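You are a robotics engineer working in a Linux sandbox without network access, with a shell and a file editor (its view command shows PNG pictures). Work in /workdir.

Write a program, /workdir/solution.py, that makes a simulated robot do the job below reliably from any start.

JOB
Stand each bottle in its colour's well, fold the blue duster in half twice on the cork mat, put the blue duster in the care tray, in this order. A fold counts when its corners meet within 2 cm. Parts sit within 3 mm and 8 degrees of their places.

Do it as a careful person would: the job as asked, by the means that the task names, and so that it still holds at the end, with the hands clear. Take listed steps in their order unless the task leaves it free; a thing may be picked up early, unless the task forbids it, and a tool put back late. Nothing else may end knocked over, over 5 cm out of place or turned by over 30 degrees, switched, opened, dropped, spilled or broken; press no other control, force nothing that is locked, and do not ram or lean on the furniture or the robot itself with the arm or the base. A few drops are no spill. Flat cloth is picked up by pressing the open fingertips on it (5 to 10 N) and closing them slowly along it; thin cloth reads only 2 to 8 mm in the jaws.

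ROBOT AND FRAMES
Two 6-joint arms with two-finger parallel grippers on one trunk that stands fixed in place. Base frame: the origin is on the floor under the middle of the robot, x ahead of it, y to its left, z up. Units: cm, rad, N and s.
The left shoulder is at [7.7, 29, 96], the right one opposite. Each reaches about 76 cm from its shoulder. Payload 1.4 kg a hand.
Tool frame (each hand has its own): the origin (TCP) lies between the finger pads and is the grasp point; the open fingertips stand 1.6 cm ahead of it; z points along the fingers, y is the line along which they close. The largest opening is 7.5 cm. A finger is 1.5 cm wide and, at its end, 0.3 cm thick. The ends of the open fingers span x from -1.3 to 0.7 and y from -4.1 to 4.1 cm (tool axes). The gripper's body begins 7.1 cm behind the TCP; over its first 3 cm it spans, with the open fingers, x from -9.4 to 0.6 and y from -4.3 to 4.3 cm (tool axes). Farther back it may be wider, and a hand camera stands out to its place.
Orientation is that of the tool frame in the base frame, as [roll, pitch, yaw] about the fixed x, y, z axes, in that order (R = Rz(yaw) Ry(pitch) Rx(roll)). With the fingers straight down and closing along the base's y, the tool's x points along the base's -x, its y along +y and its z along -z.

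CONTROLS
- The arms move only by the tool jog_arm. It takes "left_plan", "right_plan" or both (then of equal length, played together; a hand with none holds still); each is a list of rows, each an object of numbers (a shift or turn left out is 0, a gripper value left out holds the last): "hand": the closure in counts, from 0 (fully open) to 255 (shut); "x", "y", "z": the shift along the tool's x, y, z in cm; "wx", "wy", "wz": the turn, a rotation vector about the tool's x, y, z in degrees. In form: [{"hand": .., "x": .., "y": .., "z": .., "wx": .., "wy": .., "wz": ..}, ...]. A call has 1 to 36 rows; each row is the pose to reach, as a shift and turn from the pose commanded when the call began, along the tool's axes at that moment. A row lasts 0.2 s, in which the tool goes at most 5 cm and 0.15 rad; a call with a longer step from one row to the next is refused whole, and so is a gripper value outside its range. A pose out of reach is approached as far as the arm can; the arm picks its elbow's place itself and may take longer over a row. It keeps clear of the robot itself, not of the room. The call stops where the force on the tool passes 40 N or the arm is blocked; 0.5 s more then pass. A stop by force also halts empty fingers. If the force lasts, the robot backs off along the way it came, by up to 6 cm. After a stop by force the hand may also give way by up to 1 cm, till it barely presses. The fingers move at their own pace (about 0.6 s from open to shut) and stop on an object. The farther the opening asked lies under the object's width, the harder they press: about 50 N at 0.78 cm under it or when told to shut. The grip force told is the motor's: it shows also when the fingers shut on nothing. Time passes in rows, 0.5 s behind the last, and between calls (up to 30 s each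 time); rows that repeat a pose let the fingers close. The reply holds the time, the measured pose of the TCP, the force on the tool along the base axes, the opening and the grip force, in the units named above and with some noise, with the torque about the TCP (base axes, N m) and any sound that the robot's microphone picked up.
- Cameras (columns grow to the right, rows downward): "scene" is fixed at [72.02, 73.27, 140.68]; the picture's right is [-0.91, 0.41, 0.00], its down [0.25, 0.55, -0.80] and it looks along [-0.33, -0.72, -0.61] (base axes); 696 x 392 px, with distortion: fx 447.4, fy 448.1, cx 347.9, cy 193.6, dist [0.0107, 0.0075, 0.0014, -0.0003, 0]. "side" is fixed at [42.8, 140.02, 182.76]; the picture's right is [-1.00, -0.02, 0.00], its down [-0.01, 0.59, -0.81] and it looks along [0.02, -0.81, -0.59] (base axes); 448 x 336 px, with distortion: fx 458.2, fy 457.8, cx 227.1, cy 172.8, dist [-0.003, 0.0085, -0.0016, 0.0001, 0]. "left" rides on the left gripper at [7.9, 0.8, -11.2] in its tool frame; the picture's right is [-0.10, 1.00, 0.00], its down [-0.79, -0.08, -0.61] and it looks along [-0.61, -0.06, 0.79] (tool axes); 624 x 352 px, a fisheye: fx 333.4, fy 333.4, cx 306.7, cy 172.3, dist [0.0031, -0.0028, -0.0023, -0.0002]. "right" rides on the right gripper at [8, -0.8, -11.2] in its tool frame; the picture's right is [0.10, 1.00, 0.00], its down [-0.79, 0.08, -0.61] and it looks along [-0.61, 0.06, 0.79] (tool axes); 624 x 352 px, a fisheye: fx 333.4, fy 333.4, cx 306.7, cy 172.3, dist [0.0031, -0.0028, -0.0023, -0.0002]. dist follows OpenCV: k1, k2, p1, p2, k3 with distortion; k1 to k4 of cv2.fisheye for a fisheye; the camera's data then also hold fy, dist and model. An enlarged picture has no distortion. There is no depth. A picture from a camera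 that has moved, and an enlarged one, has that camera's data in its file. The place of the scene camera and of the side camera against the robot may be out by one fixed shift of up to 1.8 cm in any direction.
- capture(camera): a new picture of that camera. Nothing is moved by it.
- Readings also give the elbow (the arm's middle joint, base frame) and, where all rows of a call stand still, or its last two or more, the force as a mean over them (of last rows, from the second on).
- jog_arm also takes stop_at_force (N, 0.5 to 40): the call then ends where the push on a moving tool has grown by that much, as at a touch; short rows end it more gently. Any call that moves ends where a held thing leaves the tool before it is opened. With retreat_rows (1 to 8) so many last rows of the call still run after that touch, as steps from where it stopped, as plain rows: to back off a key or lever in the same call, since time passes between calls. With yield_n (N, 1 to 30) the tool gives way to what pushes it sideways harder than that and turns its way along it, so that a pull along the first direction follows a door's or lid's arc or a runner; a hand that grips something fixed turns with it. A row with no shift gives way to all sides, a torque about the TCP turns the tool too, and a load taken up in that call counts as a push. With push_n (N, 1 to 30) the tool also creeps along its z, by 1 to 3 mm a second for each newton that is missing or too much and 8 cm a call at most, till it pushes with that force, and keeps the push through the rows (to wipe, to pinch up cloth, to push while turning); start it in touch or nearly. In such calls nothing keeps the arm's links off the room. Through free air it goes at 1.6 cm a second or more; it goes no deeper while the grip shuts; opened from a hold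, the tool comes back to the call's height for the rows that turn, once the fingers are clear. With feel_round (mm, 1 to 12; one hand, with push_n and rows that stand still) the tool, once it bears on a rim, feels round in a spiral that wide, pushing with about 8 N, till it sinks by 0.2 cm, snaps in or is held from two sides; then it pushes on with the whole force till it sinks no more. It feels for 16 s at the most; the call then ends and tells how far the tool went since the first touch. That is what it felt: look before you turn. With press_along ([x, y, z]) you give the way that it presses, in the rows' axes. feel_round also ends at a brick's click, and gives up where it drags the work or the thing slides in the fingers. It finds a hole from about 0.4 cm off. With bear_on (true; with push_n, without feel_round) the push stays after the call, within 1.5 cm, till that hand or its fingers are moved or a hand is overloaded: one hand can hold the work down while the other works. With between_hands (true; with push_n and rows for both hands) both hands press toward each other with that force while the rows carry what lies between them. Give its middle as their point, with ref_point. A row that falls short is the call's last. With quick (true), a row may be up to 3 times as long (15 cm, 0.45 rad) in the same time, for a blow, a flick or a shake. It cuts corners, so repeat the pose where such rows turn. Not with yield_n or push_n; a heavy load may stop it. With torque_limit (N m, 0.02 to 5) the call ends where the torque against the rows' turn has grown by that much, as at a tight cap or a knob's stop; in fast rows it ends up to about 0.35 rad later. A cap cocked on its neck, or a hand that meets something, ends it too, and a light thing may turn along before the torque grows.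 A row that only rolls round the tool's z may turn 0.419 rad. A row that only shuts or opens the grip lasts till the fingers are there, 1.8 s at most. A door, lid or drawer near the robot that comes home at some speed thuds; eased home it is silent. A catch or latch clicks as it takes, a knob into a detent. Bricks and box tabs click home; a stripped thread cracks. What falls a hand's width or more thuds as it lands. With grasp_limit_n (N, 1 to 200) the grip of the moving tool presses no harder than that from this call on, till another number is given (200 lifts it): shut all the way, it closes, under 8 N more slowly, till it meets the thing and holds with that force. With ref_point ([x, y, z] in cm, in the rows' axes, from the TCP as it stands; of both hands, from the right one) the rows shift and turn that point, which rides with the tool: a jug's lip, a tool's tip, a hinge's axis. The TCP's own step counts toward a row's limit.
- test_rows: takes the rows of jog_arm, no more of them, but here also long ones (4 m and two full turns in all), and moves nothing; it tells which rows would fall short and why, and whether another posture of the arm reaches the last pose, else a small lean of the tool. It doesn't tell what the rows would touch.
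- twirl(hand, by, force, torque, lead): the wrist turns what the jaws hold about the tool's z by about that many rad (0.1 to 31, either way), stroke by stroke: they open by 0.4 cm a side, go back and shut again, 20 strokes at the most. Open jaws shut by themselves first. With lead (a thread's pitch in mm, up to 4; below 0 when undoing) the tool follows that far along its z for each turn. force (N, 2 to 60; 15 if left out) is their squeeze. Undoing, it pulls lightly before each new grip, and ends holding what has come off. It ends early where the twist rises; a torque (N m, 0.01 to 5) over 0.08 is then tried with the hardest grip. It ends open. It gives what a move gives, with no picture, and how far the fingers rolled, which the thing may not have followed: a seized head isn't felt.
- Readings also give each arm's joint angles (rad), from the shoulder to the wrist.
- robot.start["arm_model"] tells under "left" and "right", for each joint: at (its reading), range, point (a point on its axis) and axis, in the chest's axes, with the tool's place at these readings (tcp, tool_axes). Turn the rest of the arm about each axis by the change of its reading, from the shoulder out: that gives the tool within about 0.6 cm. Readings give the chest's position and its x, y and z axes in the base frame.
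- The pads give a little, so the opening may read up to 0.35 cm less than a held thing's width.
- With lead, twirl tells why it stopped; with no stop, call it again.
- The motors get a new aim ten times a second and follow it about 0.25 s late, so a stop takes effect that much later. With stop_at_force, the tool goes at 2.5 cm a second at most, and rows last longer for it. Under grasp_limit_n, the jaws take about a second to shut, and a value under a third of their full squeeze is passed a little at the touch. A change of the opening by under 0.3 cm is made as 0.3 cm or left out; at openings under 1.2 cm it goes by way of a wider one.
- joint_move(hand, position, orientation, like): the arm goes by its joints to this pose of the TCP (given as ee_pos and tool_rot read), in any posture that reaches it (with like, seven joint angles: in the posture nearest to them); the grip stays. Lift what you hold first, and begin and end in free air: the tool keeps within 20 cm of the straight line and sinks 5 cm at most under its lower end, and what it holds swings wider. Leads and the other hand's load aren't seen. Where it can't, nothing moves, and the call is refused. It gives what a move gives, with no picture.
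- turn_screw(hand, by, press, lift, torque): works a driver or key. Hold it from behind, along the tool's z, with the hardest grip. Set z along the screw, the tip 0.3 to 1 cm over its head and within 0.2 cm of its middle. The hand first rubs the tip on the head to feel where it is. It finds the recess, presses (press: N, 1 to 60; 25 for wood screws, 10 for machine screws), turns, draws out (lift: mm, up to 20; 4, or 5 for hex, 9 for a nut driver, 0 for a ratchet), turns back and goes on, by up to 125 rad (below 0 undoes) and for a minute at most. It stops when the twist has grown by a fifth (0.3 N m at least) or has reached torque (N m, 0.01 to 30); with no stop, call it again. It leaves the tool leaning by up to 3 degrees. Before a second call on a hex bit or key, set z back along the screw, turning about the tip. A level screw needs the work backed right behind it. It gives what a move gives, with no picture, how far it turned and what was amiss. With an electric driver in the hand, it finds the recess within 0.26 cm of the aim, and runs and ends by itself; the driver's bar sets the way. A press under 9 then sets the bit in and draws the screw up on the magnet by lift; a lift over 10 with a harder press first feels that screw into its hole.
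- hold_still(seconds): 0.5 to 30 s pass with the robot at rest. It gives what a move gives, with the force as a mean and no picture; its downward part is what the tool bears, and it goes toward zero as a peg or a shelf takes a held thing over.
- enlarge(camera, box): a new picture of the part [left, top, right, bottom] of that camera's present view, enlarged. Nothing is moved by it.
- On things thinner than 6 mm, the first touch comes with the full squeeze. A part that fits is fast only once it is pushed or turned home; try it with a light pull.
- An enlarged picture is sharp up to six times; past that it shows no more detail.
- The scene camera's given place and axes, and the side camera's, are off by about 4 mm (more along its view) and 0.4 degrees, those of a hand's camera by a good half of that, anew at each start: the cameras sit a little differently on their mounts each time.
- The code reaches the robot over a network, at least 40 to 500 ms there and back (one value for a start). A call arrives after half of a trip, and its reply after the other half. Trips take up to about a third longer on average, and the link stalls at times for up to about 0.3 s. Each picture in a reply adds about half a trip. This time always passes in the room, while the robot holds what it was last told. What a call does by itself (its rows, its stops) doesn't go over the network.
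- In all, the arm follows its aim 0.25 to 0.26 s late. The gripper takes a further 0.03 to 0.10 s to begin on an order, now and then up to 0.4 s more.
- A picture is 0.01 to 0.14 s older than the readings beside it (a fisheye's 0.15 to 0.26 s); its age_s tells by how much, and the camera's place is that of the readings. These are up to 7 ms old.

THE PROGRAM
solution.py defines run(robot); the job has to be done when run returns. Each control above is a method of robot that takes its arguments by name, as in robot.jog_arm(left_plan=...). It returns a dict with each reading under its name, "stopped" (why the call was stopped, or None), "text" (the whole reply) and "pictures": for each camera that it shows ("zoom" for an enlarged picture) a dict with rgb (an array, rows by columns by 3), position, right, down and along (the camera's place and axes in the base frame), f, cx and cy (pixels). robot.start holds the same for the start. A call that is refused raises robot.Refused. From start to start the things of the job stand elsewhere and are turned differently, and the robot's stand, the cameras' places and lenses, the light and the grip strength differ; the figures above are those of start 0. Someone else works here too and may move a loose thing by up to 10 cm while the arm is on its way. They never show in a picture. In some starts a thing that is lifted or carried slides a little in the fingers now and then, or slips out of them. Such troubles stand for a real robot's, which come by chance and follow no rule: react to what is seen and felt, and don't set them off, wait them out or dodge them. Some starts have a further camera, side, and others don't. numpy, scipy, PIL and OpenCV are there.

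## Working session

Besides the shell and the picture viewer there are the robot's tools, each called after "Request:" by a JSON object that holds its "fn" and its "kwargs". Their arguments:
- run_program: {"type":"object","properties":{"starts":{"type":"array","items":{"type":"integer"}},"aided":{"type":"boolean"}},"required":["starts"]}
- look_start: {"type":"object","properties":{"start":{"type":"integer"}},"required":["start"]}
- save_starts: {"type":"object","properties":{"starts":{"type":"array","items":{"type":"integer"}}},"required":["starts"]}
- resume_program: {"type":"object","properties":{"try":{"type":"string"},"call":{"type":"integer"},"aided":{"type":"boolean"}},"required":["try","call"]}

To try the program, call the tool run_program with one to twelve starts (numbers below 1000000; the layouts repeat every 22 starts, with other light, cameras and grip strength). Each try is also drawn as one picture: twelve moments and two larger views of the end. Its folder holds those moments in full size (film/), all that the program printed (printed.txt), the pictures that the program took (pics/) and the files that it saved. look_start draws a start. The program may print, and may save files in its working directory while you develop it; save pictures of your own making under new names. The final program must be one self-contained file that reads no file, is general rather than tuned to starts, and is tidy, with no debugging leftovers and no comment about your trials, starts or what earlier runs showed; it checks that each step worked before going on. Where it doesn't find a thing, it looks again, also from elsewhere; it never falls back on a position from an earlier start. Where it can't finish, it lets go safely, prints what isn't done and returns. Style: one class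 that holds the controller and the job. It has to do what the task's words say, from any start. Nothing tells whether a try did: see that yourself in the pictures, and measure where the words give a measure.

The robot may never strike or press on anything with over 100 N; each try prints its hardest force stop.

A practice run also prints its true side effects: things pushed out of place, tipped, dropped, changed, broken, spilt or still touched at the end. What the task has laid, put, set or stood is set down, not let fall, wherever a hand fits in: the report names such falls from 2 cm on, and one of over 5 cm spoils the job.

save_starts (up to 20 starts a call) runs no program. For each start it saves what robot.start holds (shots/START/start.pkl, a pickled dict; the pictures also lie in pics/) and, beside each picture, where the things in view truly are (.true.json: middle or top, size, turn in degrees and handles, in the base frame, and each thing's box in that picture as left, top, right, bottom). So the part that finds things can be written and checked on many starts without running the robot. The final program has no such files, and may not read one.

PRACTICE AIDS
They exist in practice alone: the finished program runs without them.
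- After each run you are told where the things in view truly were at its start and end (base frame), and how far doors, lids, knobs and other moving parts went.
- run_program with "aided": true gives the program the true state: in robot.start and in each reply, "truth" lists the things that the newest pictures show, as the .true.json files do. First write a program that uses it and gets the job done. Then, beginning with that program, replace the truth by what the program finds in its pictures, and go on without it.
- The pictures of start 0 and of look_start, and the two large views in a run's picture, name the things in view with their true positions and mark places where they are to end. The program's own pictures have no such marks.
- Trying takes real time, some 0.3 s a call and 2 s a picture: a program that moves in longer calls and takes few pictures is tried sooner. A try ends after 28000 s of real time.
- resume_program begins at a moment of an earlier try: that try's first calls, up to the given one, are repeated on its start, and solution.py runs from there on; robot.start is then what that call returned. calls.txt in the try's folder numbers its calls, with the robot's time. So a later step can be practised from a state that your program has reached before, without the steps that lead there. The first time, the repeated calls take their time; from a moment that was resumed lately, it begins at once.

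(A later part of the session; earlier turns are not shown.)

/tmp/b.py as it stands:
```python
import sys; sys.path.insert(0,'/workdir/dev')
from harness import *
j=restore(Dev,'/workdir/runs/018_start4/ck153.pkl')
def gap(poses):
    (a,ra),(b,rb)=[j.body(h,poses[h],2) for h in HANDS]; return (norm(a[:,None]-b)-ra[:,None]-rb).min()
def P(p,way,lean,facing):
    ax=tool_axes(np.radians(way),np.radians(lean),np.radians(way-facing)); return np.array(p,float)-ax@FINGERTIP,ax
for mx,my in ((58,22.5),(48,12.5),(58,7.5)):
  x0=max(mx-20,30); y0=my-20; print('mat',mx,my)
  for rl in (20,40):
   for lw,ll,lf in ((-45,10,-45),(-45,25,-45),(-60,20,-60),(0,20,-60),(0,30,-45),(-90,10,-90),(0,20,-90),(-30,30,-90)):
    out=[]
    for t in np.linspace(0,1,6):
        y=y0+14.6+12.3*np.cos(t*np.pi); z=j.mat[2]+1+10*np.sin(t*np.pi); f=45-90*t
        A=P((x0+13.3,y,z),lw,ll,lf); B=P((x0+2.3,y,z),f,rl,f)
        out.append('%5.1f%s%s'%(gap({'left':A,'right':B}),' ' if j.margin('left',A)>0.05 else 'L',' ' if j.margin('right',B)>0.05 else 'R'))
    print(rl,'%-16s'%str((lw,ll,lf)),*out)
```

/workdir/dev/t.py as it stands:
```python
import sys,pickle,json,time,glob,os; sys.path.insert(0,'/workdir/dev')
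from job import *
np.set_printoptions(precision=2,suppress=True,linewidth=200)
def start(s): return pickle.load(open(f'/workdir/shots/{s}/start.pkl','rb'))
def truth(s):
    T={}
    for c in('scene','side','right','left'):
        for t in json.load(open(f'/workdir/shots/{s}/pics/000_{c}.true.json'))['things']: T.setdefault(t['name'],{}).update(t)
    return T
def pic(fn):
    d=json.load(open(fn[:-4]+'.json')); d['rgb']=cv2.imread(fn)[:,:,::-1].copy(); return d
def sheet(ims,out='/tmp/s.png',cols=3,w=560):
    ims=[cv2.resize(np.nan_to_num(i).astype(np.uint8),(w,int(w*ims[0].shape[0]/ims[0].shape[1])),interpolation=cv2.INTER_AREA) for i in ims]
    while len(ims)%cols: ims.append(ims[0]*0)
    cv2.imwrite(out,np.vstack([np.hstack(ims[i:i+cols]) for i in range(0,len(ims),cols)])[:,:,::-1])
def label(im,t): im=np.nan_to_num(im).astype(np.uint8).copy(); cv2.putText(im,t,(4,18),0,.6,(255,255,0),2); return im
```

```bash
cd /workdir; cat dev/b.py dev/e4.py dev/harness.py dev/ex.py dev/dg.py; python3 dev/dg.py 082 | head -120
```

```text
import sys; sys.path.insert(0,'/workdir/dev')
from harness import *
BASE=dict(back=0,flips=0,lax=1,part=.5,dx=.8,bite2=3.,short=4.,crimp=0,part3=.5,bite3=1.3,x3=0.,end3=6.,wipe3=1.5,stroke=[(8,6),(7.5,1.2),(6,.3),(2.5,.2),(2.5,6)])
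ORDER=[44,45,46,47,48,49,50,51,52,54,59,65]
def variant(st):
    v=dict(BASE); i=ORDER.index(st)
    v.update([{},dict(back=1),dict(back=1,flips=1)][i%3])
    v.update([{},dict(part=.65,dx=.5),dict(bite2=2.2,short=3.4),dict(part=.65,dx=.5,bite2=2.2,short=3.4)][i//3])
    v.update(crimp=i%2)
    return v
def run(robot):
    j=Dev(Spy(robot)); st=start_no(); j.rounds=14; j.v=variant(st); j.note('VARIANT',j.v)
    def f():
        j.get_bearings()
        try: j.stand_bottles()
        except Unfinished as e: j.note('BOTTLES',str(e)); return
        j.fold_and_stow_duster()
    guarded(j,f)
import sys; sys.path.insert(0,'/workdir/dev')
from harness import *
from b import BASE
class X(Dev):
    def seen(s,tag,tray=False):
        d=s.look_into_tray() if tray else s.survey_duster(); b=box_of(d)
        s.note('EXP box',b.at(.5,.5)-(s.tray.bed if tray else s.mat[:2]),np.degrees(bearing(b.ahead)),b.size,b.filled,folds_shown(b)); s.stage(tag,at=d.middle,size=24 if b.size.max()<20 else 34); s.save(); return d
    def flat(s,d): s.lay_flat(d,clean_edge(d)); s.let_go(HANDS); return s.seen('flat')
    def f1(s,d): s.fold_in_half(d,box_of(d)); return s.seen('fold1')
    def f2(s,d): s.fold_strip(d,box_of(d)); return s.seen('fold2')
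    def sm(s,d): s.smooth('left',box_of(d),s.mat[2]); return s.seen('smooth')
    def st(s,d): s.travel({'left':s.lookout('left',.3)}); s.stow(d,box_of(d)); return s.seen('stowed',True)
    def smt(s,d): s.smooth('right',box_of(d),s.bench+TRAY_FLOOR); return s.seen('smootht',True)
    def shot(s,h,tag):
        time.sleep(.35); s.robot.enlarge(camera=h,box=[170,70,440,222]); s.note('STAGE',tag); s.spread4(tag); s.note('EXP   tip',s.tip(h)-s.mat,s.opening(h))
    def crimp(s,d):
        h='left'; b=box_of(d); way=unit(b.ahead+b.left); spot=scoop(b.at(1,1),-way,s.v.get('cb',3.),4.5,bearing(way)-np.pi/2); vars(spot).update(s.v.get('cs',{}))
        ease=s.ease_up
        def e(br,hh): s.shot(h,'shut'); ease(br,hh)
        s.ease_up=e; ok=s.try_pinch({h:spot},d,s.v.get('cl',0.)); del s.ease_up; s.shot(h,'lifted')
        if s.v.get('pull'): s.sweep({h:s.tip(h)[:2]},way,[(1.5,2),(s.v['pull'],2)],{h:s.stance(h)+np.r_[-s.v.get('clean',0)*way,0]},1.5); s.shot(h,'pulled')
        s.release({h:s.v.get('cw',1.5)*way},s.v.get('co',2.5)); s.shot(h,'released'); return s.seen('crimp')
def run(robot):
    ck,what,v=pop(); j=restore(X,'/workdir/runs/'+ck,robot); j.v=dict(BASE,**v); j.note('EXP',what,v)
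    def f():
        d=j.look_at_duster(['right' if what.startswith('smt') else 'left']); j.spread4('begin')
        for w in what.split(','): d=getattr(j,w)(d)
    guarded(j,f)
import sys,pickle,time,traceback,os; sys.path.insert(0,'/workdir/dev')
from job import *
np.set_printoptions(precision=2,suppress=True,linewidth=200)
def fmt(v):
    if isinstance(v,(float,np.floating)): return f'{v:.2f}'
    if isinstance(v,dict): return '{'+', '.join(f'{k}: {fmt(x)}' for k,x in v.items())+'}'
    if isinstance(v,(tuple,list)): return '('+', '.join(fmt(x) for x in v)+')'
    return str(v)
class Spy:
    def __init__(s,robot,n=0):
        s.r=robot; s.start=robot.start; s.Refused=robot.Refused; s.n=n; s.truth={}; s.f=open('log.txt','w'); s.t=0; s.see(robot.start); s.calls=[('start',{},{k:v for k,v in robot.start.items() if k!='pictures'})]
    def see(s,rep):
        for t in rep.get('truth') or []: s.truth[t['name']]=dict(s.truth.get(t['name'],{}),**t,n=s.n)
    def __getattr__(s,name):
        def call(**k):
            s.n+=1
            rep=getattr(s.r,name)(**k); s.see(rep); s.t=rep.get('t',s.t)
            s.calls.append((name,k,{a:b for a,b in rep.items() if a!='pictures'}))
            if name in('capture','enlarge'): s.f.write(f"  #{s.n} {name} {k['camera']}\n")
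            else:
                hs=[h for h in HANDS if h+'_plan' in k or k.get('hand')==h] or HANDS
                o={a:b for a,b in k.items() if not a.endswith('_plan') and a!='press_along'}
                s.f.write(f"  #{s.n} t{rep.get('t')} {name} n={len(k.get(hs[0]+'_plan',[]))} {o or ''} "+' | '.join(f"{h[0]} {rep[h+'_ee_pos']} F{rep[h+'_contact_force']} w{rep[h+'_gripper_width']}" for h in hs)+(f" STOP {rep['stopped']}" if rep.get('stopped') else '')+''.join(' SHORT '+l[:5]+l[l.find('(row'):][:110] for l in rep['text'].split('\n') if 'out of reach' in l)+''.join(' LEANT '+l[:150] for l in rep['text'].split('\n') if 'leant' in l)+''.join(' SND '+l for l in rep['text'].split('\n') if 'sound' in l.lower() or 'hear' in l.lower())+'\n')
            s.f.flush(); return rep
        return call
class Dev(CareKitJob):
    def note(s,*v):
        s.robot.f.write(' '.join(fmt(x) for x in v)+'\n'); s.robot.f.flush()
    def T(s,name,key='centre'):
        return np.array(s.robot.truth[name][key],float)+s.off
    def get_bearings(s):
        super().get_bearings()
        s.off=s.mat-np.array(s.robot.truth['cork mat']['top']) if 'cork mat' in s.robot.truth else np.zeros(3)
    def corners(s,say=True):
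        t=s.robot.truth['blue duster']; k=np.array(t['own_corners'])+s.off
        if say: s.note('TRUE corners',(k-s.mat).round(1).tolist(),'open',t.get('lies_open'),'top',t.get('top_z'),'sides',norm(k-np.roll(k,-1,0)).round(1),'n',t['n'])
        return k
    def look_at_duster(s,*a,**k):
        m=super().look_at_duster(*a,**k)
        if m is not None and 'blue duster' in s.robot.truth:
            s.note('MAP',s.robot.n,'area',m.area,'hidden',m.hidden); s.dump_map(m,s.corners())
        elif m is not None: s.note('MAP',s.robot.n,'area',m.area,'hidden',m.hidden); s.dump_map(m,None)
        return m
    def dump_map(s,m,k):
        tops=[np.nan_to_num(sample(v.rgb,project(v,at_height(plane_grid(m.grid[170,170],34,.1),s.mat[2]+.1)))).clip(0,255).astype(np.uint8) for v in m.views]
        s.last_map=f'map{s.robot.n:03d}.pkl'
        pickle.dump(dict(mask=np.packbits(m.mask),unseen=np.packbits(m.mask),shape=m.mask.shape,mat=np.r_[m.grid[170,170],s.mat[2]],corners=k,cams=[(v.name,v.position) for v in m.views],tops=[cv2.imencode('.jpg',t,[1,95])[1] for t in tops],truth=s.robot.truth.get('blue duster')),open(f'map{s.robot.n:03d}.pkl','wb'))
    def planned(s,m,spots):
        d=pickle.load(open(s.last_map,'rb')); d['spots']={**d.get('spots',{}),**{h:dict(vars(p),place=p.anchor-p.inward*p.width/2) for h,p in spots.items()}}; pickle.dump(d,open(s.last_map,'wb'))
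    def grips(s,tag,hands):
        if 'blue duster' not in s.robot.truth: return
        k=s.corners(False)
        s.note(tag,*[f"{h} w{s.opening(h)} corner{norm(k-s.tip(h)).argmin()} d{norm(k-s.tip(h)).min():.1f}" for h in hands])
    def pinch(s,spots,*a,**k):
        ok=super().pinch(spots,*a,**k); s.note('PINCH',ok,*[f'{h} w{s.opening(h)}' for h in spots]); return ok
    def snap(s,name='scene',hands=HANDS,drop=36):
        p=np.array([s.tip(h) for h in hands]); s.look_closer(name,np.r_[p+[0,5,5],p+[0,-5,5],p+[0,5,-drop],p+[0,-5,-drop]])
    def hang(s,*a):
        r=super().hang(*a); s.grips('HUNG span %.1f'%r,a[0]); return r
    def stage(s,name,cam='scene',at=None,size=MAT_SIDE):
        at=s.tray.bed if name in('in3','done3') else at
        s.look_closer(cam,at_height(rectangle(s.mat if at is None else at,0,size),s.mat[2]))
        s.note('STAGE',name,s.robot.n,*[(s.tip(h)-s.mat).round(1) for h in HANDS])
        if 'blue duster' in s.robot.truth: s.spread4(name)
    def spread4(s,tag):
        k=s.corners(False); iu=np.triu_indices(4,1); d=norm(k[:,None,:2]-k[None,:,:2]); d3=norm(k[:,None]-k[None])
        s.note('EXP',tag,(k-s.mat).round(1).tolist(),'d',np.sort(d[iu]).round(1),'3D',np.sort(d3[iu]).round(1)[[1,5]])
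    def save(s,tag=''):
        d={k:v for k,v in s.__dict__.items() if k!='robot' and not callable(v)}
        d=pickle.loads(pickle.dumps(d))
        for v in list(d['views'].values()): v.rgb=v.rgb.astype(np.float16)
        for l in d['edges_seen'].values():
            for v,e in l:
                if not any(v is w for w in d['views'].values()): v.rgb=None
        d['state']={k:v for k,v in d['state'].items() if k!='pictures'}
        pickle.dump((d,s.robot.n,s.robot.truth),open(f'ck{s.robot.n}{tag}.pkl','wb')); s.note('CHECKPOINT',s.robot.n,tag)
def restore(cls,fn,robot=None):
    d,n,truth=pickle.load(open(fn,'rb')); j=cls.__new__(cls); j.__dict__.update(d)
    for v in j.views.values(): v.rgb=v.rgb.astype(np.float32)
    if not hasattr(j,'mounts'): j.mounts={h:(j.views[h].given[0]-j.views[h].tool[0])@j.views[h].tool[1] for h in HANDS}
    if robot is not None: j.robot=Spy(robot,n); j.robot.truth={**truth,**j.robot.truth}; j.state=robot.start if 'left_ee_pos' in robot.start else j.state
    else: j.robot=SimpleNamespace(truth=truth,f=sys.stdout,n=n)
    return j
def guarded(job,f):
    t=time.time()
    try: f(); job.note('END ok',job.robot.t,time.time()-t)
    except Exception: job.note(traceback.format_exc()); print(traceback.format_exc()[-70:])
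    pickle.dump(job.robot.calls,open('calls.pkl','wb'))

def resume(cls,robot,table):
    st=int(os.getcwd().split('start')[-1].split('_')[0]); return restore(cls,'/workdir/runs/'+table[st],robot)

def start_no(): return int(os.getcwd().split('start')[-1].split('_')[0])

def pop():
    q=open('/workdir/queue.txt').read().strip().split('\n'); open('/workdir/queue.txt','w').write('\n'.join(q[1:])+'\n'); return eval(q[0])

def close(j,h,tag,size=5):
    p=j.tip(h); ax=j.pose(h)[1]; j.views[h].tool=j.reading(h)
    pic=j.robot.enlarge(camera=h,box=[200,90,420,214]) if h=='left' else j.robot.enlarge(camera=h,box=[196,90,416,214])
    k=j.corners(False); d=k-p; near=np.argsort(norm(d)); near=[i for i in near if norm(d[i])<7]
    u=unit(ax[:2,1]); j.note('STAGE',tag,'w',j.opening(h),'tip',(p-j.mat).round(1),*[f'c{i} y{d[i,:2]@u:.1f} x{d[i,:2]@across(u):.1f} z{k[i,2]-j.mat[2]:.1f}' for i in sorted(near)])
from t import *
import re
from callpics import fit
ims=[]
for r in sys.argv[1].split(','):
    d=glob.glob(f'/workdir/runs/{r}*')[0]; print('==',d[-11:]); L=open(d+'/log.txt').read().split('\n')
    fs=[f for f in sorted(glob.glob(d+'/pics/*.png'),key=lambda f:int(os.path.basename(f).split('_')[0])) if not os.path.basename(f).startswith('000')]
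    pics=[i for i,l in enumerate(L) if re.match(r'  #\d+ (enlarge|capture)',l)]; fs=fs[-len(pics):]
    for i,l in enumerate(L):
        if re.match(r'VARIANT|GRIP|HUNG|EXP|PINCH|pressed|stances|Trace|\w*Error',l): print(l.strip()[:170])
        elif 'STOP' in l or 'SHORT' in l: print(l.split()[0],l[max(l.find('STOP'),l.find('SHORT')):][:110].strip())
        if l.startswith('STAGE') and (len(sys.argv)<4 or l.split()[1] in sys.argv[3].split(',')): ims.append((d.split('/')[-1][:3]+' '+l.split()[1],fs[pics.index(max(p for p in pics if p<i))]))
cols=int(sys.argv[2]); w=1400//cols; asp=float(os.environ.get("A",.62))
sheet([label(fit(np.clip(pic(f)['rgb']*1.3,0,255).astype(np.uint8),w,int(w*asp)),t) for t,f in ims],cols=cols,w=w)
from t import *
import re
for d in sorted(glob.glob(f'/workdir/runs/{sys.argv[1]}*'),key=lambda d:int(d.split('start')[-1].split('_')[0])):
    out=[]
    for l in open(d+'/log.txt'):
        l=l.strip()
        if l.startswith('BOX'): out.append('\n B'+l.split()[1]+l.split()[2][0]+l.split()[3][0]+' '+re.sub(r'\s+',' ',l[l.rfind('['):]))
        elif l.startswith('VARIANT'): out.append(' '.join(re.findall(r'(?:back|flips|part|dx|bite2|crimp): [\d.]+',l)))
        elif l.startswith('PINCH'): out.append(l.replace('PINCH ','P').replace('left ','l').replace('right ','r').replace('True','+').replace('False','-'))
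        elif l.startswith('HUNG'): out.append(re.sub(r' w[\d.]+','',l).replace('HUNG span ','H').replace('left corner','l').replace('right corner','r'))
        elif l.startswith('STAGE') and 'survey' not in l: out.append(l.split()[1])
        elif l.startswith('EXP') and re.match('EXP (survey[123]|tray)',l): out.append(re.sub(r'\s+',' ',l[l.find(' d '):]))
        elif l.startswith(('BOTTLES','END')): out.append(l)
        elif 'STOP' in l and 'stop_at_force' not in l: out.append('STOP'+l.split()[0]+l[l.find('STOP')+4:][:40])
        elif 'SHORT' in l: out.append('short'+l.split()[0])
    print('==',d.split('/')[-1],' '.join(out))
== 082_start44 back: 0 flips: 0 part: 0.50 dx: 0.80 bite2: 3.00 crimp: 0 
 B0NN [ 9.4 17.82] 0.76 short#135 P+ rw0.18 P+ lw0.4 short#144 H37.1 l1 d2.0 r3 d2.5 
 B0lN [13.96 29.16] 0.83 P+ rw0.2 H23.9 l1 d1.8 r0 d0.6 
 B0rN [24.72 27.69] 0.88 P+ lw0.18 H24.7 l3 d0.6 r0 d0.6 
 B0lN [25.81 23.84] 0.95 P+ rw0.13 H27.2 l3 d0.8 r2 d0.5 
 B0rN [27.13 29.62] 0.97 
 B0N0 [29.19 29.42] 0.96 P+ lw0.2 rw0.22 pinched1 hung1 
 B1N1 [14.43 30. ] 1.01  d [ 0.9 1.3 27.6 27.9 28.2 28.5] 3D [ 1.3 28.5] P+ lw0.88 pinched2 placed2 
 B2NN [15.1 22.6] 0.84  d [ 0.9 1.2 2. 18.5 19.2 19.4] 3D [ 1.3 19.5] P+ rw0.22 P+ lw0.22 H27.8 l3 d9.6 r1 d2.2 
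 B0lN [21.93 26.08] 0.84 P+ rw0.18 H28.9 l3 d9.7 r2 d1.0 
 B0rN [12.62 24.92] 0.72 P+ lw0.29 H21.8 l1 d2.5 r2 d1.0 
 B0lN [29.14 29.08] 0.92 
 B0NN [29.3 29.1] 0.95 P+ rw0.22 P+ lw0.2 H24.4 l0 d1.2 r3 d1.6 
 B0lN [26.37 28.45] 0.96 
 B0NN [26.12 29.28] 0.97 P+ rw0.22 P+ lw0.29 H25.2 l1 d0.3 r2 d2.2
== 082_start45 back: 1 flips: 0 part: 0.50 dx: 0.80 bite2: 3.00 crimp: 1 
 B0NN [10.83 19.13] 0.83 P+ rw0.2 P+ lw0.33 H36.7 l1 d3.5 r3 d1.2 
 B0lN [18.06 33.64] 0.68 P+ rw0.15 H23.4 l1 d3.6 r2 d0.7 
 B0rN [23.76 23.88] 0.93 P+ lw0.23 H26.7 l3 d0.7 r2 d0.7 
 B0l0 [29.26 29.2 ] 0.97 
 B0N0 [29.49 29.35] 1.00 P+ lw0.2 rw0.23 pinched1 hung1 
 B1N1 [14.32 29.74] 1.00  d [ 0.6 1.4 27.6 28.2 28.8 29.4] 3D [ 1.7 29.4] P+ lw0.25 pinched2 placed2 
 B2N2 [14.6 14.8] 0.99  d [0.4 1.5 1.6 1.8 3.1 3.3] 3D [1.6 3.3] P- lw0.0 
 B3N2 [14.74 14.46] 0.99  d [0.3 0.8 2.3 2.5 2.7 2.9] 3D [1.1 2.9] P+ rw0.28 pinched3 in3 
 Btray[- [16.96 17.18] 1.00 tray  d [1.4 1.6 2.2 2.4 3. 3.4] 3D [1.7 3.5] END ok 510.70 1475.30
== 082_start46 back: 1 flips: 1 part: 0.50 dx: 0.80 bite2: 3.00 crimp: 0 
 B0NN [ 9.39 21.37] 0.84 P+ rw0.2 P+ lw0.27 H30.6 l1 d2.0 r3 d5.2 
 B0lN [22.04 24.13] 0.75 P- rw0.05 P+ rw0.15 H19.0 l1 d2.0 r2 d1.1 
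 B0rN [24.28 29.21] 0.99 
 B0NN [25.98 29.26] 0.98 P+ lw0.17 rw0.17 H26.8 l0 d2.0 r3 d1.0 drawn 
 B0N0 [28.6 29.2] 0.97 P+ lw0.2 rw0.2 pinched1 hung1 
 B1N1 [14.58 29.99] 1.00  d [ 1.3 2.1 27. 28.3 28.7 30. ] 3D [ 2.2 30. ] P+ lw0.27 pinched2 placed2 
 B2N2 [14.58 15.2 ] 0.99  d [0.6 1.2 1.2 1.5 1.7 2.4] 3D [1.9 3.3] 
 B3N2 [15.21 15.53] 0.98  d [1.2 1.2 1.3 1.3 1.5 1.9] 3D [1.3 2.2] P+ rw0.24 pinched3 in3 
 Btray[- [17.18 18.36] 0.96 tray  d [0.9 1. 1.2 1.6 2.1 2.5] 3D [1. 2.7] END ok 488.60 1435.59
== 082_start47 back: 0 flips: 0 part: 0.65 dx: 0.50 bite2: 3.00 crimp: 1 
 B0NN [16.85 14.22] 0.80 P+ rw0.2 P+ lw0.51 H31.3 l1 d0.7 r3 d0.4 
 B0lN [23.33 20.36] 0.72 P+ rw0.12 H20.4 l1 d0.6 r2 d0.4 
 B0rN [22.96 21.5 ] 0.93 P+ lw0.27 H25.9 l3 d1.2 r2 d0.3 
 B0lN [29.11 29.09] 0.94 
 B0N0 [29.11 29.36] 0.98 P+ lw0.2 rw0.27 pinched1 hung1 
 B1N1 [14.23 29.63] 1.00  d [ 1.9 2.1 26.7 27.8 28.2 29.3] 3D [ 2.2 29.3] short#254 short#256 P+ lw0.2 pinched2 placed2 STOP#262 stopped in row 5 (left hand): the arm w 
 B2NN [14.14 22.32] 0.93  d [ 1.9 2.4 2.6 17.1 18.2 19.4] 3D [ 2.6 19.4] P+ rw0.31 P+ lw0.35 H27.1 l3 d8.7 r1 d2.6 
 B0lN [14.33 24.86] 0.76 P+ rw0.2 H28.2 l3 d8.4 r2 d2.0 
 B0rN [12.5 27.94] 0.77 P+ lw0.43 H19.2 l1 d2.4 r2 d2.1 
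 B0lN [23.13 21.86] 0.97 P+ rw0.08 H41.0 l1 d2.5 r1 d39.2 
 B0rN [21.41 20.69] 0.80 P+ lw0.43 H41.7 l3 d4.2 r3 d39.6 
 B0lN [25.37 15.08] 0.70 H0.0 l3 d4.1 
 B0lN [14.68 14.66] 0.91 P+ rw0.23 H30.5 l3 d4.2 r1 d0.7 
 B0rN [25.73 23.19] 0.79 P+ lw0.16 H25.3 l2 d1.1 r1 d0.6
== 082_start48 back: 1 flips: 0 part: 0.65 dx: 0.50 bite2: 3.00 crimp: 0 
 B0NN [ 8.41 19.87] 0.91 P+ lw0.14 H0.0 l1 d6.2 
 B0lN [26.62 9.06] 0.84 P+ rw0.2 H26.2 l1 d7.5 r2 d2.2 
 B0rN [18.08 28.16] 0.89 P+ lw0.17 H29.5 l0 d1.5 r2 d2.1 
 B0lN [19.99 22.28] 0.74 P+ rw0.17 H23.2 l0 d1.4 r1 d1.6 
 B0rN [28.94 25.38] 0.95 
 B0NN [29.19 25.17] 0.96 P+ rw0.2 P+ lw0.28 H26.1 l3 d0.7 r2 d1.6 
 B0lN [26.51 28.92] 0.95 
 B0NN [25.9 29.56] 0.99 P- lw0.2 rw0.0 
 B0NN [25.73 29.54] 0.98 P+ rw0.28 P+ lw0.2 H24.9 l0 d0.3 r1 d1.6 
 B0lN [26.49 29.31] 0.96 
 B0NN [26.45 29.44] 1.00 P+ lw0.28 rw0.14 H27.8 l3 d1.0 r2 d1.1 drawn 
 B0NN [27.96 29.42] 0.98 P+ rw0.22 P+ lw0.22 H26.5 l3 d1.1 r2 d1.4 
 B0lN [24.93 29.49] 0.97 
 B0NN [25.01 29.71] 1.00 P+ lw0.17 rw0.22 H26.7 l0 d0.2 r1 d1.9 drawn
== 082_start49 back: 1 flips: 1 part: 0.65 dx: 0.50 bite2: 3.00 crimp: 1 
 B0NN [ 7.97 19.2 ] 0.90 P+ rw0.36 short#112 P- lw4.2 H0.0 r3 d7.5 
 B0rN [23.77 11.68] 0.86 P+ lw0.3 H30.8 l1 d0.9 r3 d8.1 
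 B0lN [20.59 27.66] 0.85 short#150 short#152 short#153 P- rw4.18 short#158 short#160 P+ rw0.18 H23.8 l1 d0.9 r0 d2.1 
 B0r0 [29.21 29.03] 0.97 
 B0N0 [29.34 29.14] 1.00 P+ lw0.18 rw0.24 H27.1 l2 d0.2 r3 d1.0 drawn 
 B0NN [27.1 29.79] 1.00 P+ rw0.18 P+ lw0.2 H26.4 l2 d1.5 r3 d2.0 
 B0lN [24.67 29.41] 0.98 
 B0NN [25.06 29.74] 0.98 P+ lw0.22 rw0.18 H25.7 l1 d0.8 r0 d0.2 drawn 
 B0NN [27.93 29.54] 0.99 P+ rw0.22 P+ lw0.8 H26.0 l1 d0.9 r0 d1.7 
 B0lN [24.67 29.6 ] 0.99 
 B0NN [25.05 29.65] 1.00 P+ rw0.28 P+ lw0.24 H25.6 l2 d1.3 r3 d0.4 
 B0lN [24.6 29.2] 0.98 
 B0NN [24.8 29. ] 0.99 P+ rw0.26 P+ lw0.32 H25.2 l1 d0.5 r0 d0.5 
 B0lN [24.68 29.37] 0.96
== 082_start50 back: 0 flips: 0 part: 0.50 dx: 0.80 bite2: 2.20 crimp: 0 
 B0NN [ 8.44 19.63] 0.88 P+ rw0.36 P+ lw0.27 H26.5 l1 d2.2 r3 d4.8 
 B0lN [10.89 19.23] 0.94 P+ rw0.13 H20.8 l1 d2.4 r0 d0.7 
 B0rN [21.88 20.85] 0.94 P+ lw0.18 H25.9 l3 d0.4 r0 d0.6 
 B0lN [29.07 28.37] 0.96 
 B0N0 [29.2 28.62] 0.99 P+ lw0.21 rw0.22 pinched1 hung1 
 B1N1 [14.2 29.2] 1.00  d [ 2.9 2.9 24.7 26.8 27.3 29.4] 3D [ 3.1 29.4] P+ lw0.28 pinched2 placed2 
 B2N2 [14.8 15. ] 0.99  d [1.5 1.6 1.7 2.2 2.8 3.1] 3D [2.2 3.5] 
 B3N2 [15.3 14.53] 0.99  d [0.8 1.8 2.2 2.3 2.6 2.6] 3D [1.9 2.8] P+ rw0.21 pinched3 in3 
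 Btray[- [17.71 18.08] 0.96 tray  d [1.5 2.1 2.3 2.4 3. 3.6] 3D [2.3 3.9] END ok 412.10 1275.03
== 082_start51 back: 1 flips: 0 part: 0.50 dx: 0.80 bite2: 2.20 crimp: 1 
 B0NN [10.54 21.17] 0.81 P+ rw0.18 P+ lw0.3 H34.9 l1 d0.9 r3 d0.5 
 B0lN [25.54 25.09] 0.78 P+ rw0.16 H23.3 l1 d0.8 r2 d1.3 
 B0rN [23.07 29.09] 0.95 
 B0NN [23.33 28.91] 0.94 P+ lw0.18 rw0.28 H27.0 l0 d0.4 r3 d1.0 drawn 
 B0N0 [28.88 29.55] 0.96 P+ lw0.25 rw0.23 pinched1 hung1 
 B1N1 [14.23 30. ] 1.00  d [ 1.5 2. 26.3 27.7 27.9 29.3] 3D [ 2. 29.3] P+ lw0.18 pinched2 placed2 
 B2NN [14.23 21.5 ] 0.90  d [ 1.2 1.3 1.8 18.9 19.6 20.7] 3D [ 1.9 20.7] P- rw4.16 P+ lw0.35 H0.0 l1 d9.6 
 B0lN [22.95 12.29] 0.88 P+ rw0.3 H26.6 l0 d10.0 r3 d1.8 
 B0rN [13.4 27.6] 0.92 P+ lw0.16 H23.8 l0 d0.8 r3 d1.8 
 B0lN [18.35 27.2 ] 0.79 P+ rw0.3 H21.6 l0 d0.8 r1 d1.7 
 B0rN [24.66 24.29] 0.96 P+ lw0.18 H24.6 l2 d0.3 r1 d1.7 
 B0lN [24.05 29.15] 0.95 
 B0NN [24.05 29.02] 0.98 P+ rw0.16 P+ lw0.18 H24.7 l3 d2.9 r0 d1.2 
 B0lN [24.81 29.2 ] 0.96
== 082_start52 back: 1 flips: 1 part: 0.50 dx: 0.80 bite2: 2.20 crimp: 0 
 B0NN [ 8.44 21.75] 0.87 P+ rw0.22 P+ lw0.36 H26.1 l1 d6.0 r3 d3.6 
 B0lN [15.03 24.73] 0.83 P+ rw0.15 H16.4 l1 d6.5 r0 d0.4 
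 B0rN [23.24 19.55] 0.92 P+ lw0.16 H25.6 l3 d0.7 r0 d0.5 
 B0lN [28.8 29.2] 0.92 
 B0N0 [29.08 29.45] 1.00 STOP#204 stopped in row 3 (left hand): the held  P- lw0.0 rw0.28 
 B0N0 [29.2 29.4] 1.00 STOP#220 stopped in row 15 (right hand): the hel P+ lw0.21 rw0.22 pinched1 hung1 
 B1N1 [14.4 29.8] 1.01  d [ 1.6 1.6 26.9 27. 28.5 28.6] 3D [ 1.9 28.6] P+ lw0.18 pinched2 placed2 
 B2NN [14.8 17.8] 0.97  d [0.8 1.6 1.6 6. 6.3 7.7] 3D [1.8 7.7] P+ rw0.32 short#272 P+ lw0.24 H11.7 l3 d8.7 r3 d15.0 
 B0lN [15.43 11.69] 0.75 P+ rw0.72 H20.0 l3 d7.3 r0 d2.7 
 B0rN [12.69 25.04] 0.87 P+ lw0.16 H14.8 l2 d0.2 r0 d3.2 
 B0lN [16.8 13.28] 0.85 P+ rw0.23 H21.0 l2 d0.3 r3 d1.9 
 B0rN [27.61 23.22] 0.87 P+ lw0.25 H38.7 l1 d1.4 r3 d2.0 
 B0lN [15.38 28.91] 0.78 P+ rw0.18 H25.6 l1 d1.5 r0 d0.1 
 B0r0 [29. 29.4] 0.96Exception ignored on flushing sys.stdout:
BrokenPipeError: [Errno 32] Broken pipe
```

```bash
cd /workdir/dev; A=.6 python3 ex.py 082_start44,082_start45,082_start47,082_start51,082_start52 4 survey1,pinched2,placed2,survey2 | grep -E "==|EXP (survey1|pinched2|placed2|survey2)"
```

```text
== 082_start44
EXP survey1 ((-5.10, 9.10, 0.50), (-5.60, -19.10, 0.30), (-4.70, -19.40, 0.50), (-6.20, 8.50, 0.40)) d [ 0.9  1.3 27.6 27.9 28.2 28.5] 3D [ 1.3 28.5]
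EXP pinched2 ((-5.30, 8.60, 1.00), (-8.30, -19.10, 0.30), (-5.80, -17.20, 5.00), (-6.20, 7.80, 0.40)) d [ 1.2  3.1 25.  25.8 27.  27.9] 3D [ 5.7 27.9]
EXP placed2 ((-5.30, 8.60, 1.00), (-3.30, -10.40, 0.10), (-4.20, 7.60, 5.50), (-6.20, 7.80, 0.40)) d [ 1.2  1.5  2.  18.  18.4 19.1] 3D [ 4.7 19.1]
EXP survey2 ((-5.30, 8.60, 0.90), (-3.60, -10.50, 0.10), (-4.50, 8.90, 1.50), (-6.20, 7.80, 0.40)) d [ 0.9  1.2  2.  18.5 19.2 19.4] 3D [ 1.3 19.5]
== 082_start45
EXP survey1 ((-4.90, 9.30, 0.10), (-5.00, -19.50, 0.60), (-5.00, -20.10, 0.70), (-5.60, 8.10, 1.00)) d [ 0.6  1.4 27.6 28.2 28.8 29.4] 3D [ 1.7 29.4]
EXP pinched2 ((-5.10, 9.00, 0.10), (-7.40, -20.20, 0.60), (-6.90, -19.80, 2.80), (-5.70, 7.50, 1.00)) d [ 0.6  1.6 27.3 27.8 28.9 29.3] 3D [ 2.3 29.3]
EXP placed2 ((-5.10, 9.00, 0.10), (-6.70, 5.20, 3.50), (-6.00, 5.30, 6.00), (-5.70, 7.50, 1.00)) d [0.7 1.6 2.2 2.5 3.8 4.1] 3D [2.6 7. ]
EXP survey2 ((-5.10, 9.00, 0.10), (-6.50, 6.20, 1.10), (-4.70, 9.00, 1.40), (-5.70, 7.50, 0.80)) d [0.4 1.5 1.6 1.8 3.1 3.3] 3D [1.6 3.3]
== 082_start47
EXP survey1 ((-0.80, 10.20, 0.10), (-2.40, -18.00, 0.60), (-0.60, -19.10, 0.10), (-1.90, 8.70, 1.10)) d [ 1.9  2.1 26.7 27.8 28.2 29.3] 3D [ 2.2 29.3]
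EXP pinched2 ((-0.80, 10.10, 0.10), (-1.60, -17.90, 0.10), (-0.50, -19.60, 1.20), (-1.20, 7.80, 1.10)) d [ 2.   2.3 25.7 27.4 28.  29.7] 3D [ 2.5 29.7]
EXP placed2 ((-0.80, 10.10, 0.10), (-0.20, -9.30, 0.30), (-1.70, 5.50, 5.20), (-1.20, 7.80, 1.10)) d [ 2.3  2.4  4.7 14.9 17.1 19.4] 3D [ 4.7 19.4]
EXP survey2 ((-0.80, 10.10, 0.10), (-0.30, -9.30, 0.30), (-3.00, 8.70, 1.30), (-1.30, 7.80, 1.10)) d [ 1.9  2.4  2.6 17.1 18.2 19.4] 3D [ 2.6 19.4]
== 082_start51
EXP survey1 ((-0.90, 9.80, 1.00), (-0.50, 8.40, 0.40), (-0.40, -19.50, 0.10), (-1.60, -17.90, 0.50)) d [ 1.5  2.  26.3 27.7 27.9 29.3] 3D [ 2.  29.3]
EXP pinched2 ((-1.20, 9.20, 1.00), (-0.70, 7.90, 0.40), (-1.40, -20.30, 0.10), (-1.40, -18.60, 0.80)) d [ 1.4  1.7 26.5 27.8 28.2 29.5] 3D [ 1.8 29.5]
EXP placed2 ((-1.50, 8.50, 1.00), (-0.90, 6.80, 0.30), (-1.70, 7.40, 1.70), (1.40, -11.90, 0.70)) d [ 1.   1.1  1.8 18.8 19.5 20.6] 3D [ 1.7 20.6]
EXP survey2 ((-1.50, 8.50, 1.00), (-0.90, 6.80, 0.30), (-2.00, 7.30, 1.80), (1.30, -12.00, 0.70)) d [ 1.2  1.3  1.8 18.9 19.6 20.7] 3D [ 1.9 20.7]
== 082_start52
EXP survey1 ((-5.80, -18.80, 0.40), (-7.40, -18.70, 0.90), (-6.20, 9.80, 0.20), (-6.60, 8.20, 1.10)) d [ 1.6  1.6 26.9 27.  28.5 28.6] 3D [ 1.9 28.6]
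EXP pinched2 ((-7.40, -19.30, 2.40), (-8.40, -18.60, 1.30), (-6.30, 9.60, 0.20), (-6.70, 7.90, 1.10)) d [ 1.2  1.7 26.6 27.2 28.3 28.9] 3D [ 2. 29.]
EXP placed2 ((-5.40, 6.90, 4.20), (-5.40, 2.00, 1.30), (-6.40, 9.60, 0.20), (-6.80, 8.00, 1.10)) d [1.6 1.8 2.9 4.9 6.2 7.7] 3D [3.6 7.7]
EXP survey2 ((-6.10, 8.00, 1.90), (-5.40, 2.00, 1.20), (-6.40, 9.60, 0.10), (-6.90, 8.10, 1.00)) d [0.8 1.6 1.6 6.  6.3 7.7] 3D [1.8 7.7]
```

View /tmp/s.png

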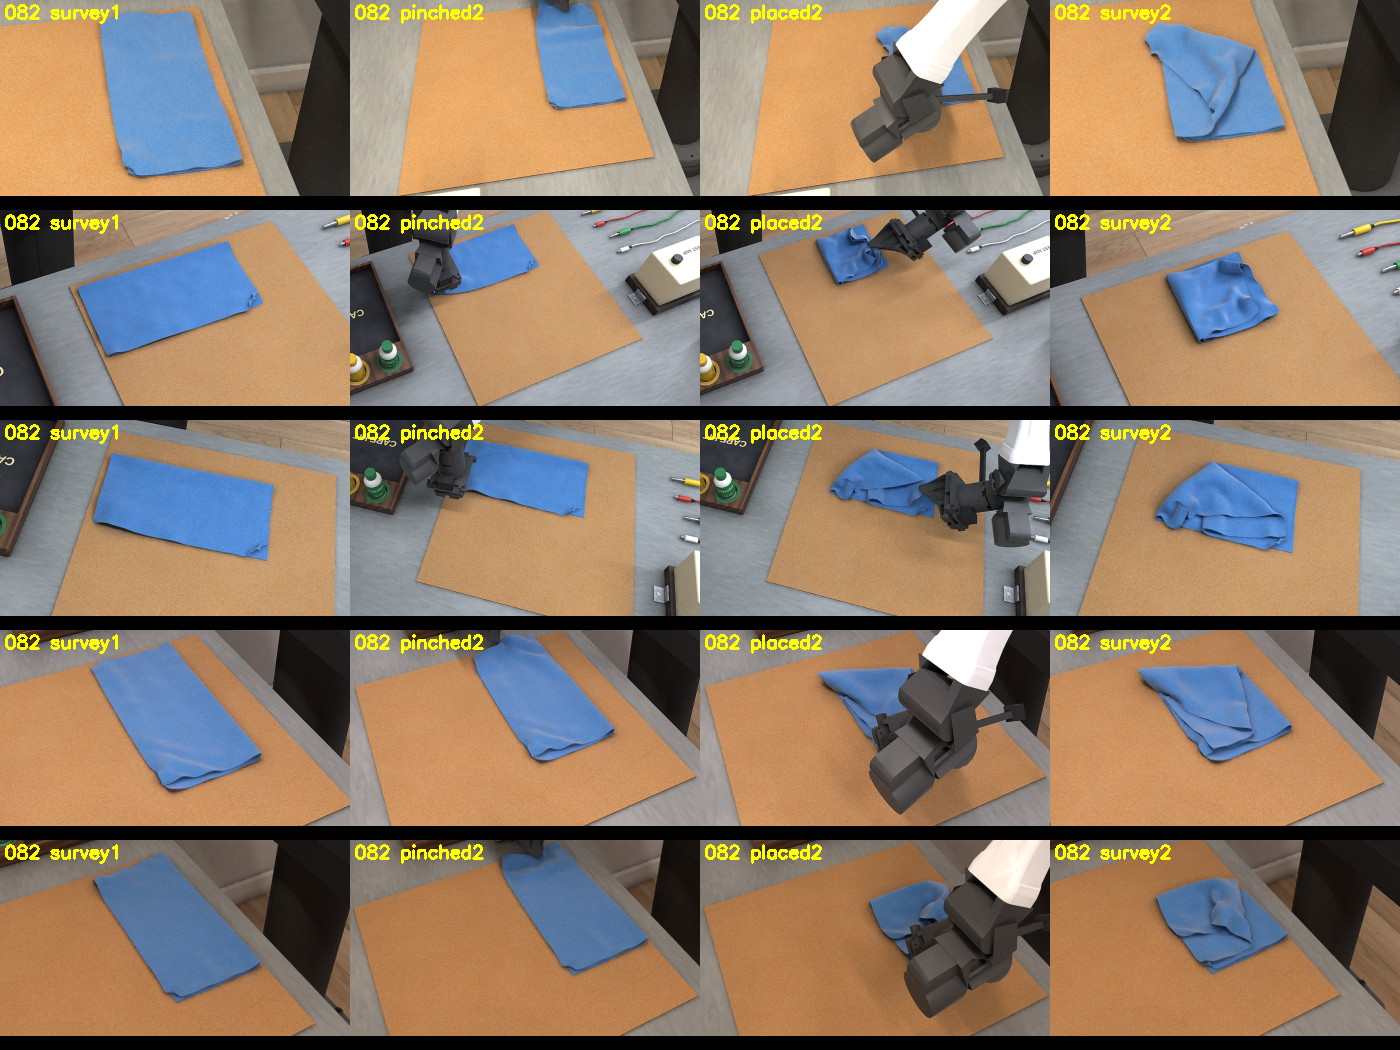

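```bash
cd /workdir/runs; for d in 05[6-9]* 06* 07* 08[01]*; do echo "$d: $(grep -m1 -E '^EXP [a-z0-9,]+ \{|^VARIANT' $d/log.txt 2>/dev/null | cut -c1-150) $(grep -E '^PINCH' $d/log.txt 2>/dev/null | sed 's/PINCH //' | tr '\n' ';' | cut -c1-120)"; done | grep -v "_start[0-9]*:  $" | tail -45; ls /tmp/src_old 2>/dev/null; sed -n 1,90p /workdir/dev/e2.py | cut -c1-220
```

```text
056_start11:  True left w0.18 right w0.22;
057_start11:  True right w0.18;
058_start11:  True right w0.18;
059_start11:  True right w0.18;False left w3.96;
060_start11:  True right w0.18;
061_start11:  True right w0.18;
062_start11:  True right w0.22;True left w0.22;
063_start11:  True right w0.22;True left w0.22;
064_start11:  True right w0.22;True left w0.3;
065_start11:  True right w0.41;
066_start11:  True right w0.18;False left w4.0;
068_start11:  True right w0.18;True left w0.18;
069_start11:  True right w0.18;True left w0.18;
070_start11: EXP page,stow {} True left w0.26;True right w0.3;
071_start11: EXP page,stow {lean: 0.60, place: (4, 3), part: 0.40, step3: 0.30} True left w0.3;True right w0.33;
072_start11: EXP iron {z: (0.80, 0.40, 0.00)} 
073_start11: EXP dab {d: (3, 1.50, 0.50)} 
075_start11: EXP sm,st,smt {} True right w0.3;
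076_start11: EXP st {spot3: {step: 0, lead: 0, push: 7}, x3: -1} True right w0.3;
077_start11: EXP st {along3: 1.00, x3: -1, end3: 7.50} False right w4.48;
078_start11: EXP st {bite3: 1.50, spot3: {step: 0.30, lead: 0, push: 6, width: 3.60}, x3: -0.50} True right w0.52;
079_start11: EXP st {along3: 1.00, x3: -0.50, end3: 7.50} False right w4.48;
080_start11: EXP crimp {cs: {step: 0.30, push: 6}} True left w0.15;
081_start11: EXP crimp {cs: {step: 0.30, push: 6}, cl: 1, pull: 3, clean: 0.70, cw: 3} True left w0.18;
00_head.py
10_geom.py
20_outline.py
30_ctl.py
40_bottles.py
50_duster.py
60_fold.py
import sys; sys.path.insert(0,'/workdir/dev')
from harness import *
def ridge(place,closing,width=4.5,facing=None): return SimpleNamespace(anchor=place,inward=closing,width=width,facing=facing,slide=0.,step=0.,lead=0.,push=7)
class X(Dev):
    def spread4(s,tag):
        k=s.corners(False); d=norm(k[:,None,:2]-k[None,:,:2])
        s.note('EXP',tag,(k-s.mat).round(1).tolist(),'pair d',np.sort(d[np.triu_indices(4,1)]).round(1))
    def pic(s,name,size=MAT_SIDE,at=None):
        s.stage(name,at=at,size=size); s.spread4(name)
    def true_flat(s):
        k=s.corners(False)[:,:2]; near=np.argsort(k[:,0])[:2]; l,r=sorted(near,key=lambda i:-k[i,1]); return k[l],k[r]
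    def fold1(s,duster,v):
        c=clean_edge(duster); s.note('EXP seen-true',*[c[h].place-t for h,t in zip(HANDS,s.true_flat())])
        along=unit(c['left'].place-c['right'].place); ahead=-across(along); sides=dict(zip(HANDS,(1,-1)))
        spots={h:ridge(c[h].place+ahead*v.get('mid',14.75)-sides[h]*along*v.get('inset',2),ahead,v.get('width',4.5),bearing(ahead)+v.get('face',(1,1))[sides[h]<0]*np.pi/2) for h in HANDS}
        if not s.try_pinch(spots,duster): s.note('EXP no pinch'); return
        s.pic('pinched')
        span=norm(s.tip('left')-s.tip('right')); right=s.work_place()+[0,(DUSTER_SIDE-span)/2]; lanes={'left':right+[0,span],'right':right}
        face={h:s.stance(h)[2]-bearing(ahead) for h in HANDS}; face={h:np.pi/2*np.sign(f) for h,f in face.items()}
        s.sweep(lanes,AHEAD,[(16,9),(17,17.5)],{h:upright(face[h]) for h in HANDS},3); s.pic('hung')
        s.sweep(lanes,AHEAD,[(15,14),(10,8),(5,4),(1,2.5)],{h:np.r_[v.get('lean',.5),0,face[h]] for h in HANDS},3); s.pic('drawn')
        s.release({h:-v.get('wipe',1.5)*AHEAD for h in HANDS},3.0); s.duster_place=s.work_place()+[7,15]
        d=s.survey_duster(); b=box_of(d); s.note('EXP box',b.size,b.filled); s.pic('fold1'); s.save(); return d
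    def fold2(s,duster,v):
        b=box_of(duster); centre=b.corner+b.ahead*(b.size[0]/2+v.get('dx',0))+b.left*b.size[1]/2
        if not s.try_pinch({'right':ridge(centre,b.left,v.get('width',5),bearing(b.ahead))},duster): s.note('EXP no pinch'); return
        s.pic('pinched'); lanes={'right':centre}
        s.sweep(lanes,b.left,[(1,9),(4,17.5)],{'right':upright(bearing(b.ahead))},3); s.pic('hung')
        s.sweep(lanes,b.left,[(2,14),(-3,8),(-8,4),(-12,2.8)],{'right':np.r_[v.get('lean',.5)*b.left,bearing(b.ahead)]},3); s.pic('drawn')
        s.release({'right':-1.5*b.left},3.0); s.duster_place=centre-5*b.left
        d=s.survey_duster(); b=box_of(d); s.note('EXP box',b.size,b.filled); s.pic('fold2'); s.save(); return d
    def page(s,duster,v):
        b=box_of(duster); mid=b.corner+b.ahead*b.size[0]*v.get('part',.5); face=bearing(b.ahead); s.travel({'left':s.lookout('left',.3)})
        if not s.try_pinch({'right':scoop(mid,b.left,v.get('bite',3),v.get('width',4.5),face,v.get('step',.3),v.get('lead',1.2),5)},duster,1.5): s.note('EXP no pinch'); return
        s.pic('pinched'); lanes={'right':mid+b.left*b.size[1]}; w={'right':np.r_[v.get('lean',-.5)*b.left,face]}
        s.sweep(lanes,-b.left,[(21.5,8),(17,13)],{'right':upright(face)}); s.pic('apex')
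        s.sweep(lanes,-b.left,[(12.5,9.5),(8,5.7),v.get('place',(3,3.2))],w); s.pic('placed')
        s.release({'right':4.5*b.left}); s.duster_place=mid+22*b.left
        d=s.survey_duster(); b=box_of(d); s.note('EXP box',b.size,b.filled); s.pic('fold2'); s.save(); return d
    def tent(s,duster,v):
        b=box_of(duster); near=b.corner+b.left*b.size[1]/2; far=near+b.ahead*b.size[0]; face=bearing(b.ahead); bite=v.get('bite',2.3)
        fs=v.get('face',(-1,1)); s.travel({'left':s.lookout('left',.5)})
        first=scoop(far,-b.ahead,bite,3.8,face+fs[0]*np.pi/2,.3,1.2,5)
        second=ridge(near+1.2*b.ahead,b.left,4,face) if v.get('ridge') else scoop(near,b.ahead,bite,3.8,face+fs[1]*np.pi/2,.3,1.2,5)
        if not (s.try_pinch({'right':second},duster,1.5) and s.try_pinch({'left':first},duster,1.5,['right'])): s.note('EXP no pinch'); return
        s.pic('pinched'); lanes={'right':near+(1.2 if v.get('ridge') else bite-.5)*b.ahead,'left':far-(bite-.5)*b.ahead}
        w={'left':np.r_[-.4*b.ahead,face+fs[0]*np.pi/2],'right':np.r_[.4*b.ahead,second.facing]}
        s.sweep(lanes,b.left,[(1,9),(6,17.5)],w,3); s.pic('hung')
        s.sweep(lanes,b.left,[(4,14),(-1,8),(-6,4),(-10,2.8)],{h:w[h]+np.r_[v.get('lean',.4)*b.left,0] for h in w},3); s.pic('drawn')
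        s.release({'right':-3*b.ahead,'left':3*b.ahead},3.0); s.duster_place=(near+far)/2-3*b.left
        d=s.survey_duster(); b=box_of(d); s.note('EXP box',b.size,b.filled); s.pic('fold2'); s.save(); return d
    def slow(s,duster,v):
        b=box_of(duster); mid=b.corner+b.ahead*v.get('x',1.3); face=bearing(b.ahead); h='right'
        spot=scoop(mid,b.left,v.get('bite',3),v.get('width',4.5),face,v.get('step',0))
        def shot(tag):
            time.sleep(.35); s.robot.enlarge(camera=h,box=[176,70,436,216]); s.note('STAGE',tag); s.spread4(tag); s.note('EXP tip',s.tip(h)-s.on_mat(spot.anchor),np.degrees(s.stance(h)),s.opening(h),s.state['right_contac
        jog=s.jog
        def slowjog(plans,**o):
            if 'push_n' not in o: return jog(plans,**o)
            rows=plans[h]; o['push_n']=v.get('push',7); vec=lambda r:np.array([r[k] for k in('x','y','z','wx','wy','wz')]); base=np.zeros(6); cuts=[0,6,9,11,len(rows)]
            for a,c in zip(cuts,cuts[1:]):
                jog({h:[dict(zip(('x','y','z','wx','wy','wz'),(vec(r)-base).tolist()),hand=r['hand']) for r in rows[a:c]]},bear_on=True,**o); base=vec(rows[c-1]); shot('row%d'%c)
        s.jog=slowjog; s.try_pinch({h:spot},duster,1.5); shot('lifted'); s.shift(h,5*UP); shot('high')
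    def two(s,duster,v):
        b=box_of(duster); face=bearing(b.ahead); mid=b.corner+b.ahead*b.size[0]*v.get('part',.35)
        for h,rim,inw in(('right',mid,b.left),('left',mid+b.left*b.size[1],-b.left)):
            if h=='left':
                s.travel({'right':s.lookout('right',.1)},7.5); duster=s.look_at_duster(); b=box_of(duster); rim=b.corner+b.ahead*b.size[0]*v.get('part',.35)+b.left*b.size[1]
            spot=scoop(rim,inw,v.get('bite',3.3),v.get('width',4.5),face,v.get('step',.3),v.get('lead',1.2),v.get('push',5))
            def shot(tag):
                time.sleep(.35); s.robot.enlarge(camera=h,box=[150,60,460,234]); s.note('STAGE',tag+h); s.note('EXP',tag,h,'tip',s.tip(h)-s.on_mat(spot.anchor),np.degrees(s.stance(h)),s.opening(h))
            s.try_pinch({h:spot},duster,0.5); shot('lifted'); s.shift(h,6*UP); shot('high'); s.spread4('high'); s.shift(h,-6*UP); s.release({h:0*inw},4.5)
    def shot(s,h,tag):
        time.sleep(.35); s.robot.enlarge(camera=h,box=[150,60,460,234]); s.note('STAGE',tag); s.spread4(tag); s.note('EXP tip',s.tip(h)-s.mat,s.opening(h))
    def iron(s,duster,v):
        h='left'; k=s.corners(False); c=k[k[:,2].argmax(),:2]; st={h:upright(0)}; y=np.array([0,1.])
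        s.travel({'right':s.lookout('right',.1)})
        s.travel(s.hover({h:c-[.6,3]},7,st),0); s.shot(h,'before')
        s.lead({h:[s.on_mat(c-[.6,3],v['z']),s.on_mat(c+[-.6,v['to']],v['z'])]},st,1.); s.shot(h,'stroked')
        if v.get('push'):
            ax=s.pose(h)[1]; s.jog({h:[make_row(-UP@ax*d) for d in(.5,1,1.5,1.5,1.5,1.5,1.5,1.5,1.5,1.5,1.5)]},push_n=v['push'],press_along=(-UP@ax).tolist(),bear_on=True); s.shot(h,'pressed')
        s.shift(h,7*UP); s.shot(h,'after')
def run(robot):
    ck,what,v=pop(); j=restore(X,'/workdir/runs/'+ck,robot)
    def f():
        d=j.look_at_duster(); j.spread4('begin')
        for w in what.split(','):
            d=getattr(j,w)(d,v)
            if d is None: break
    guarded(j,f)
```

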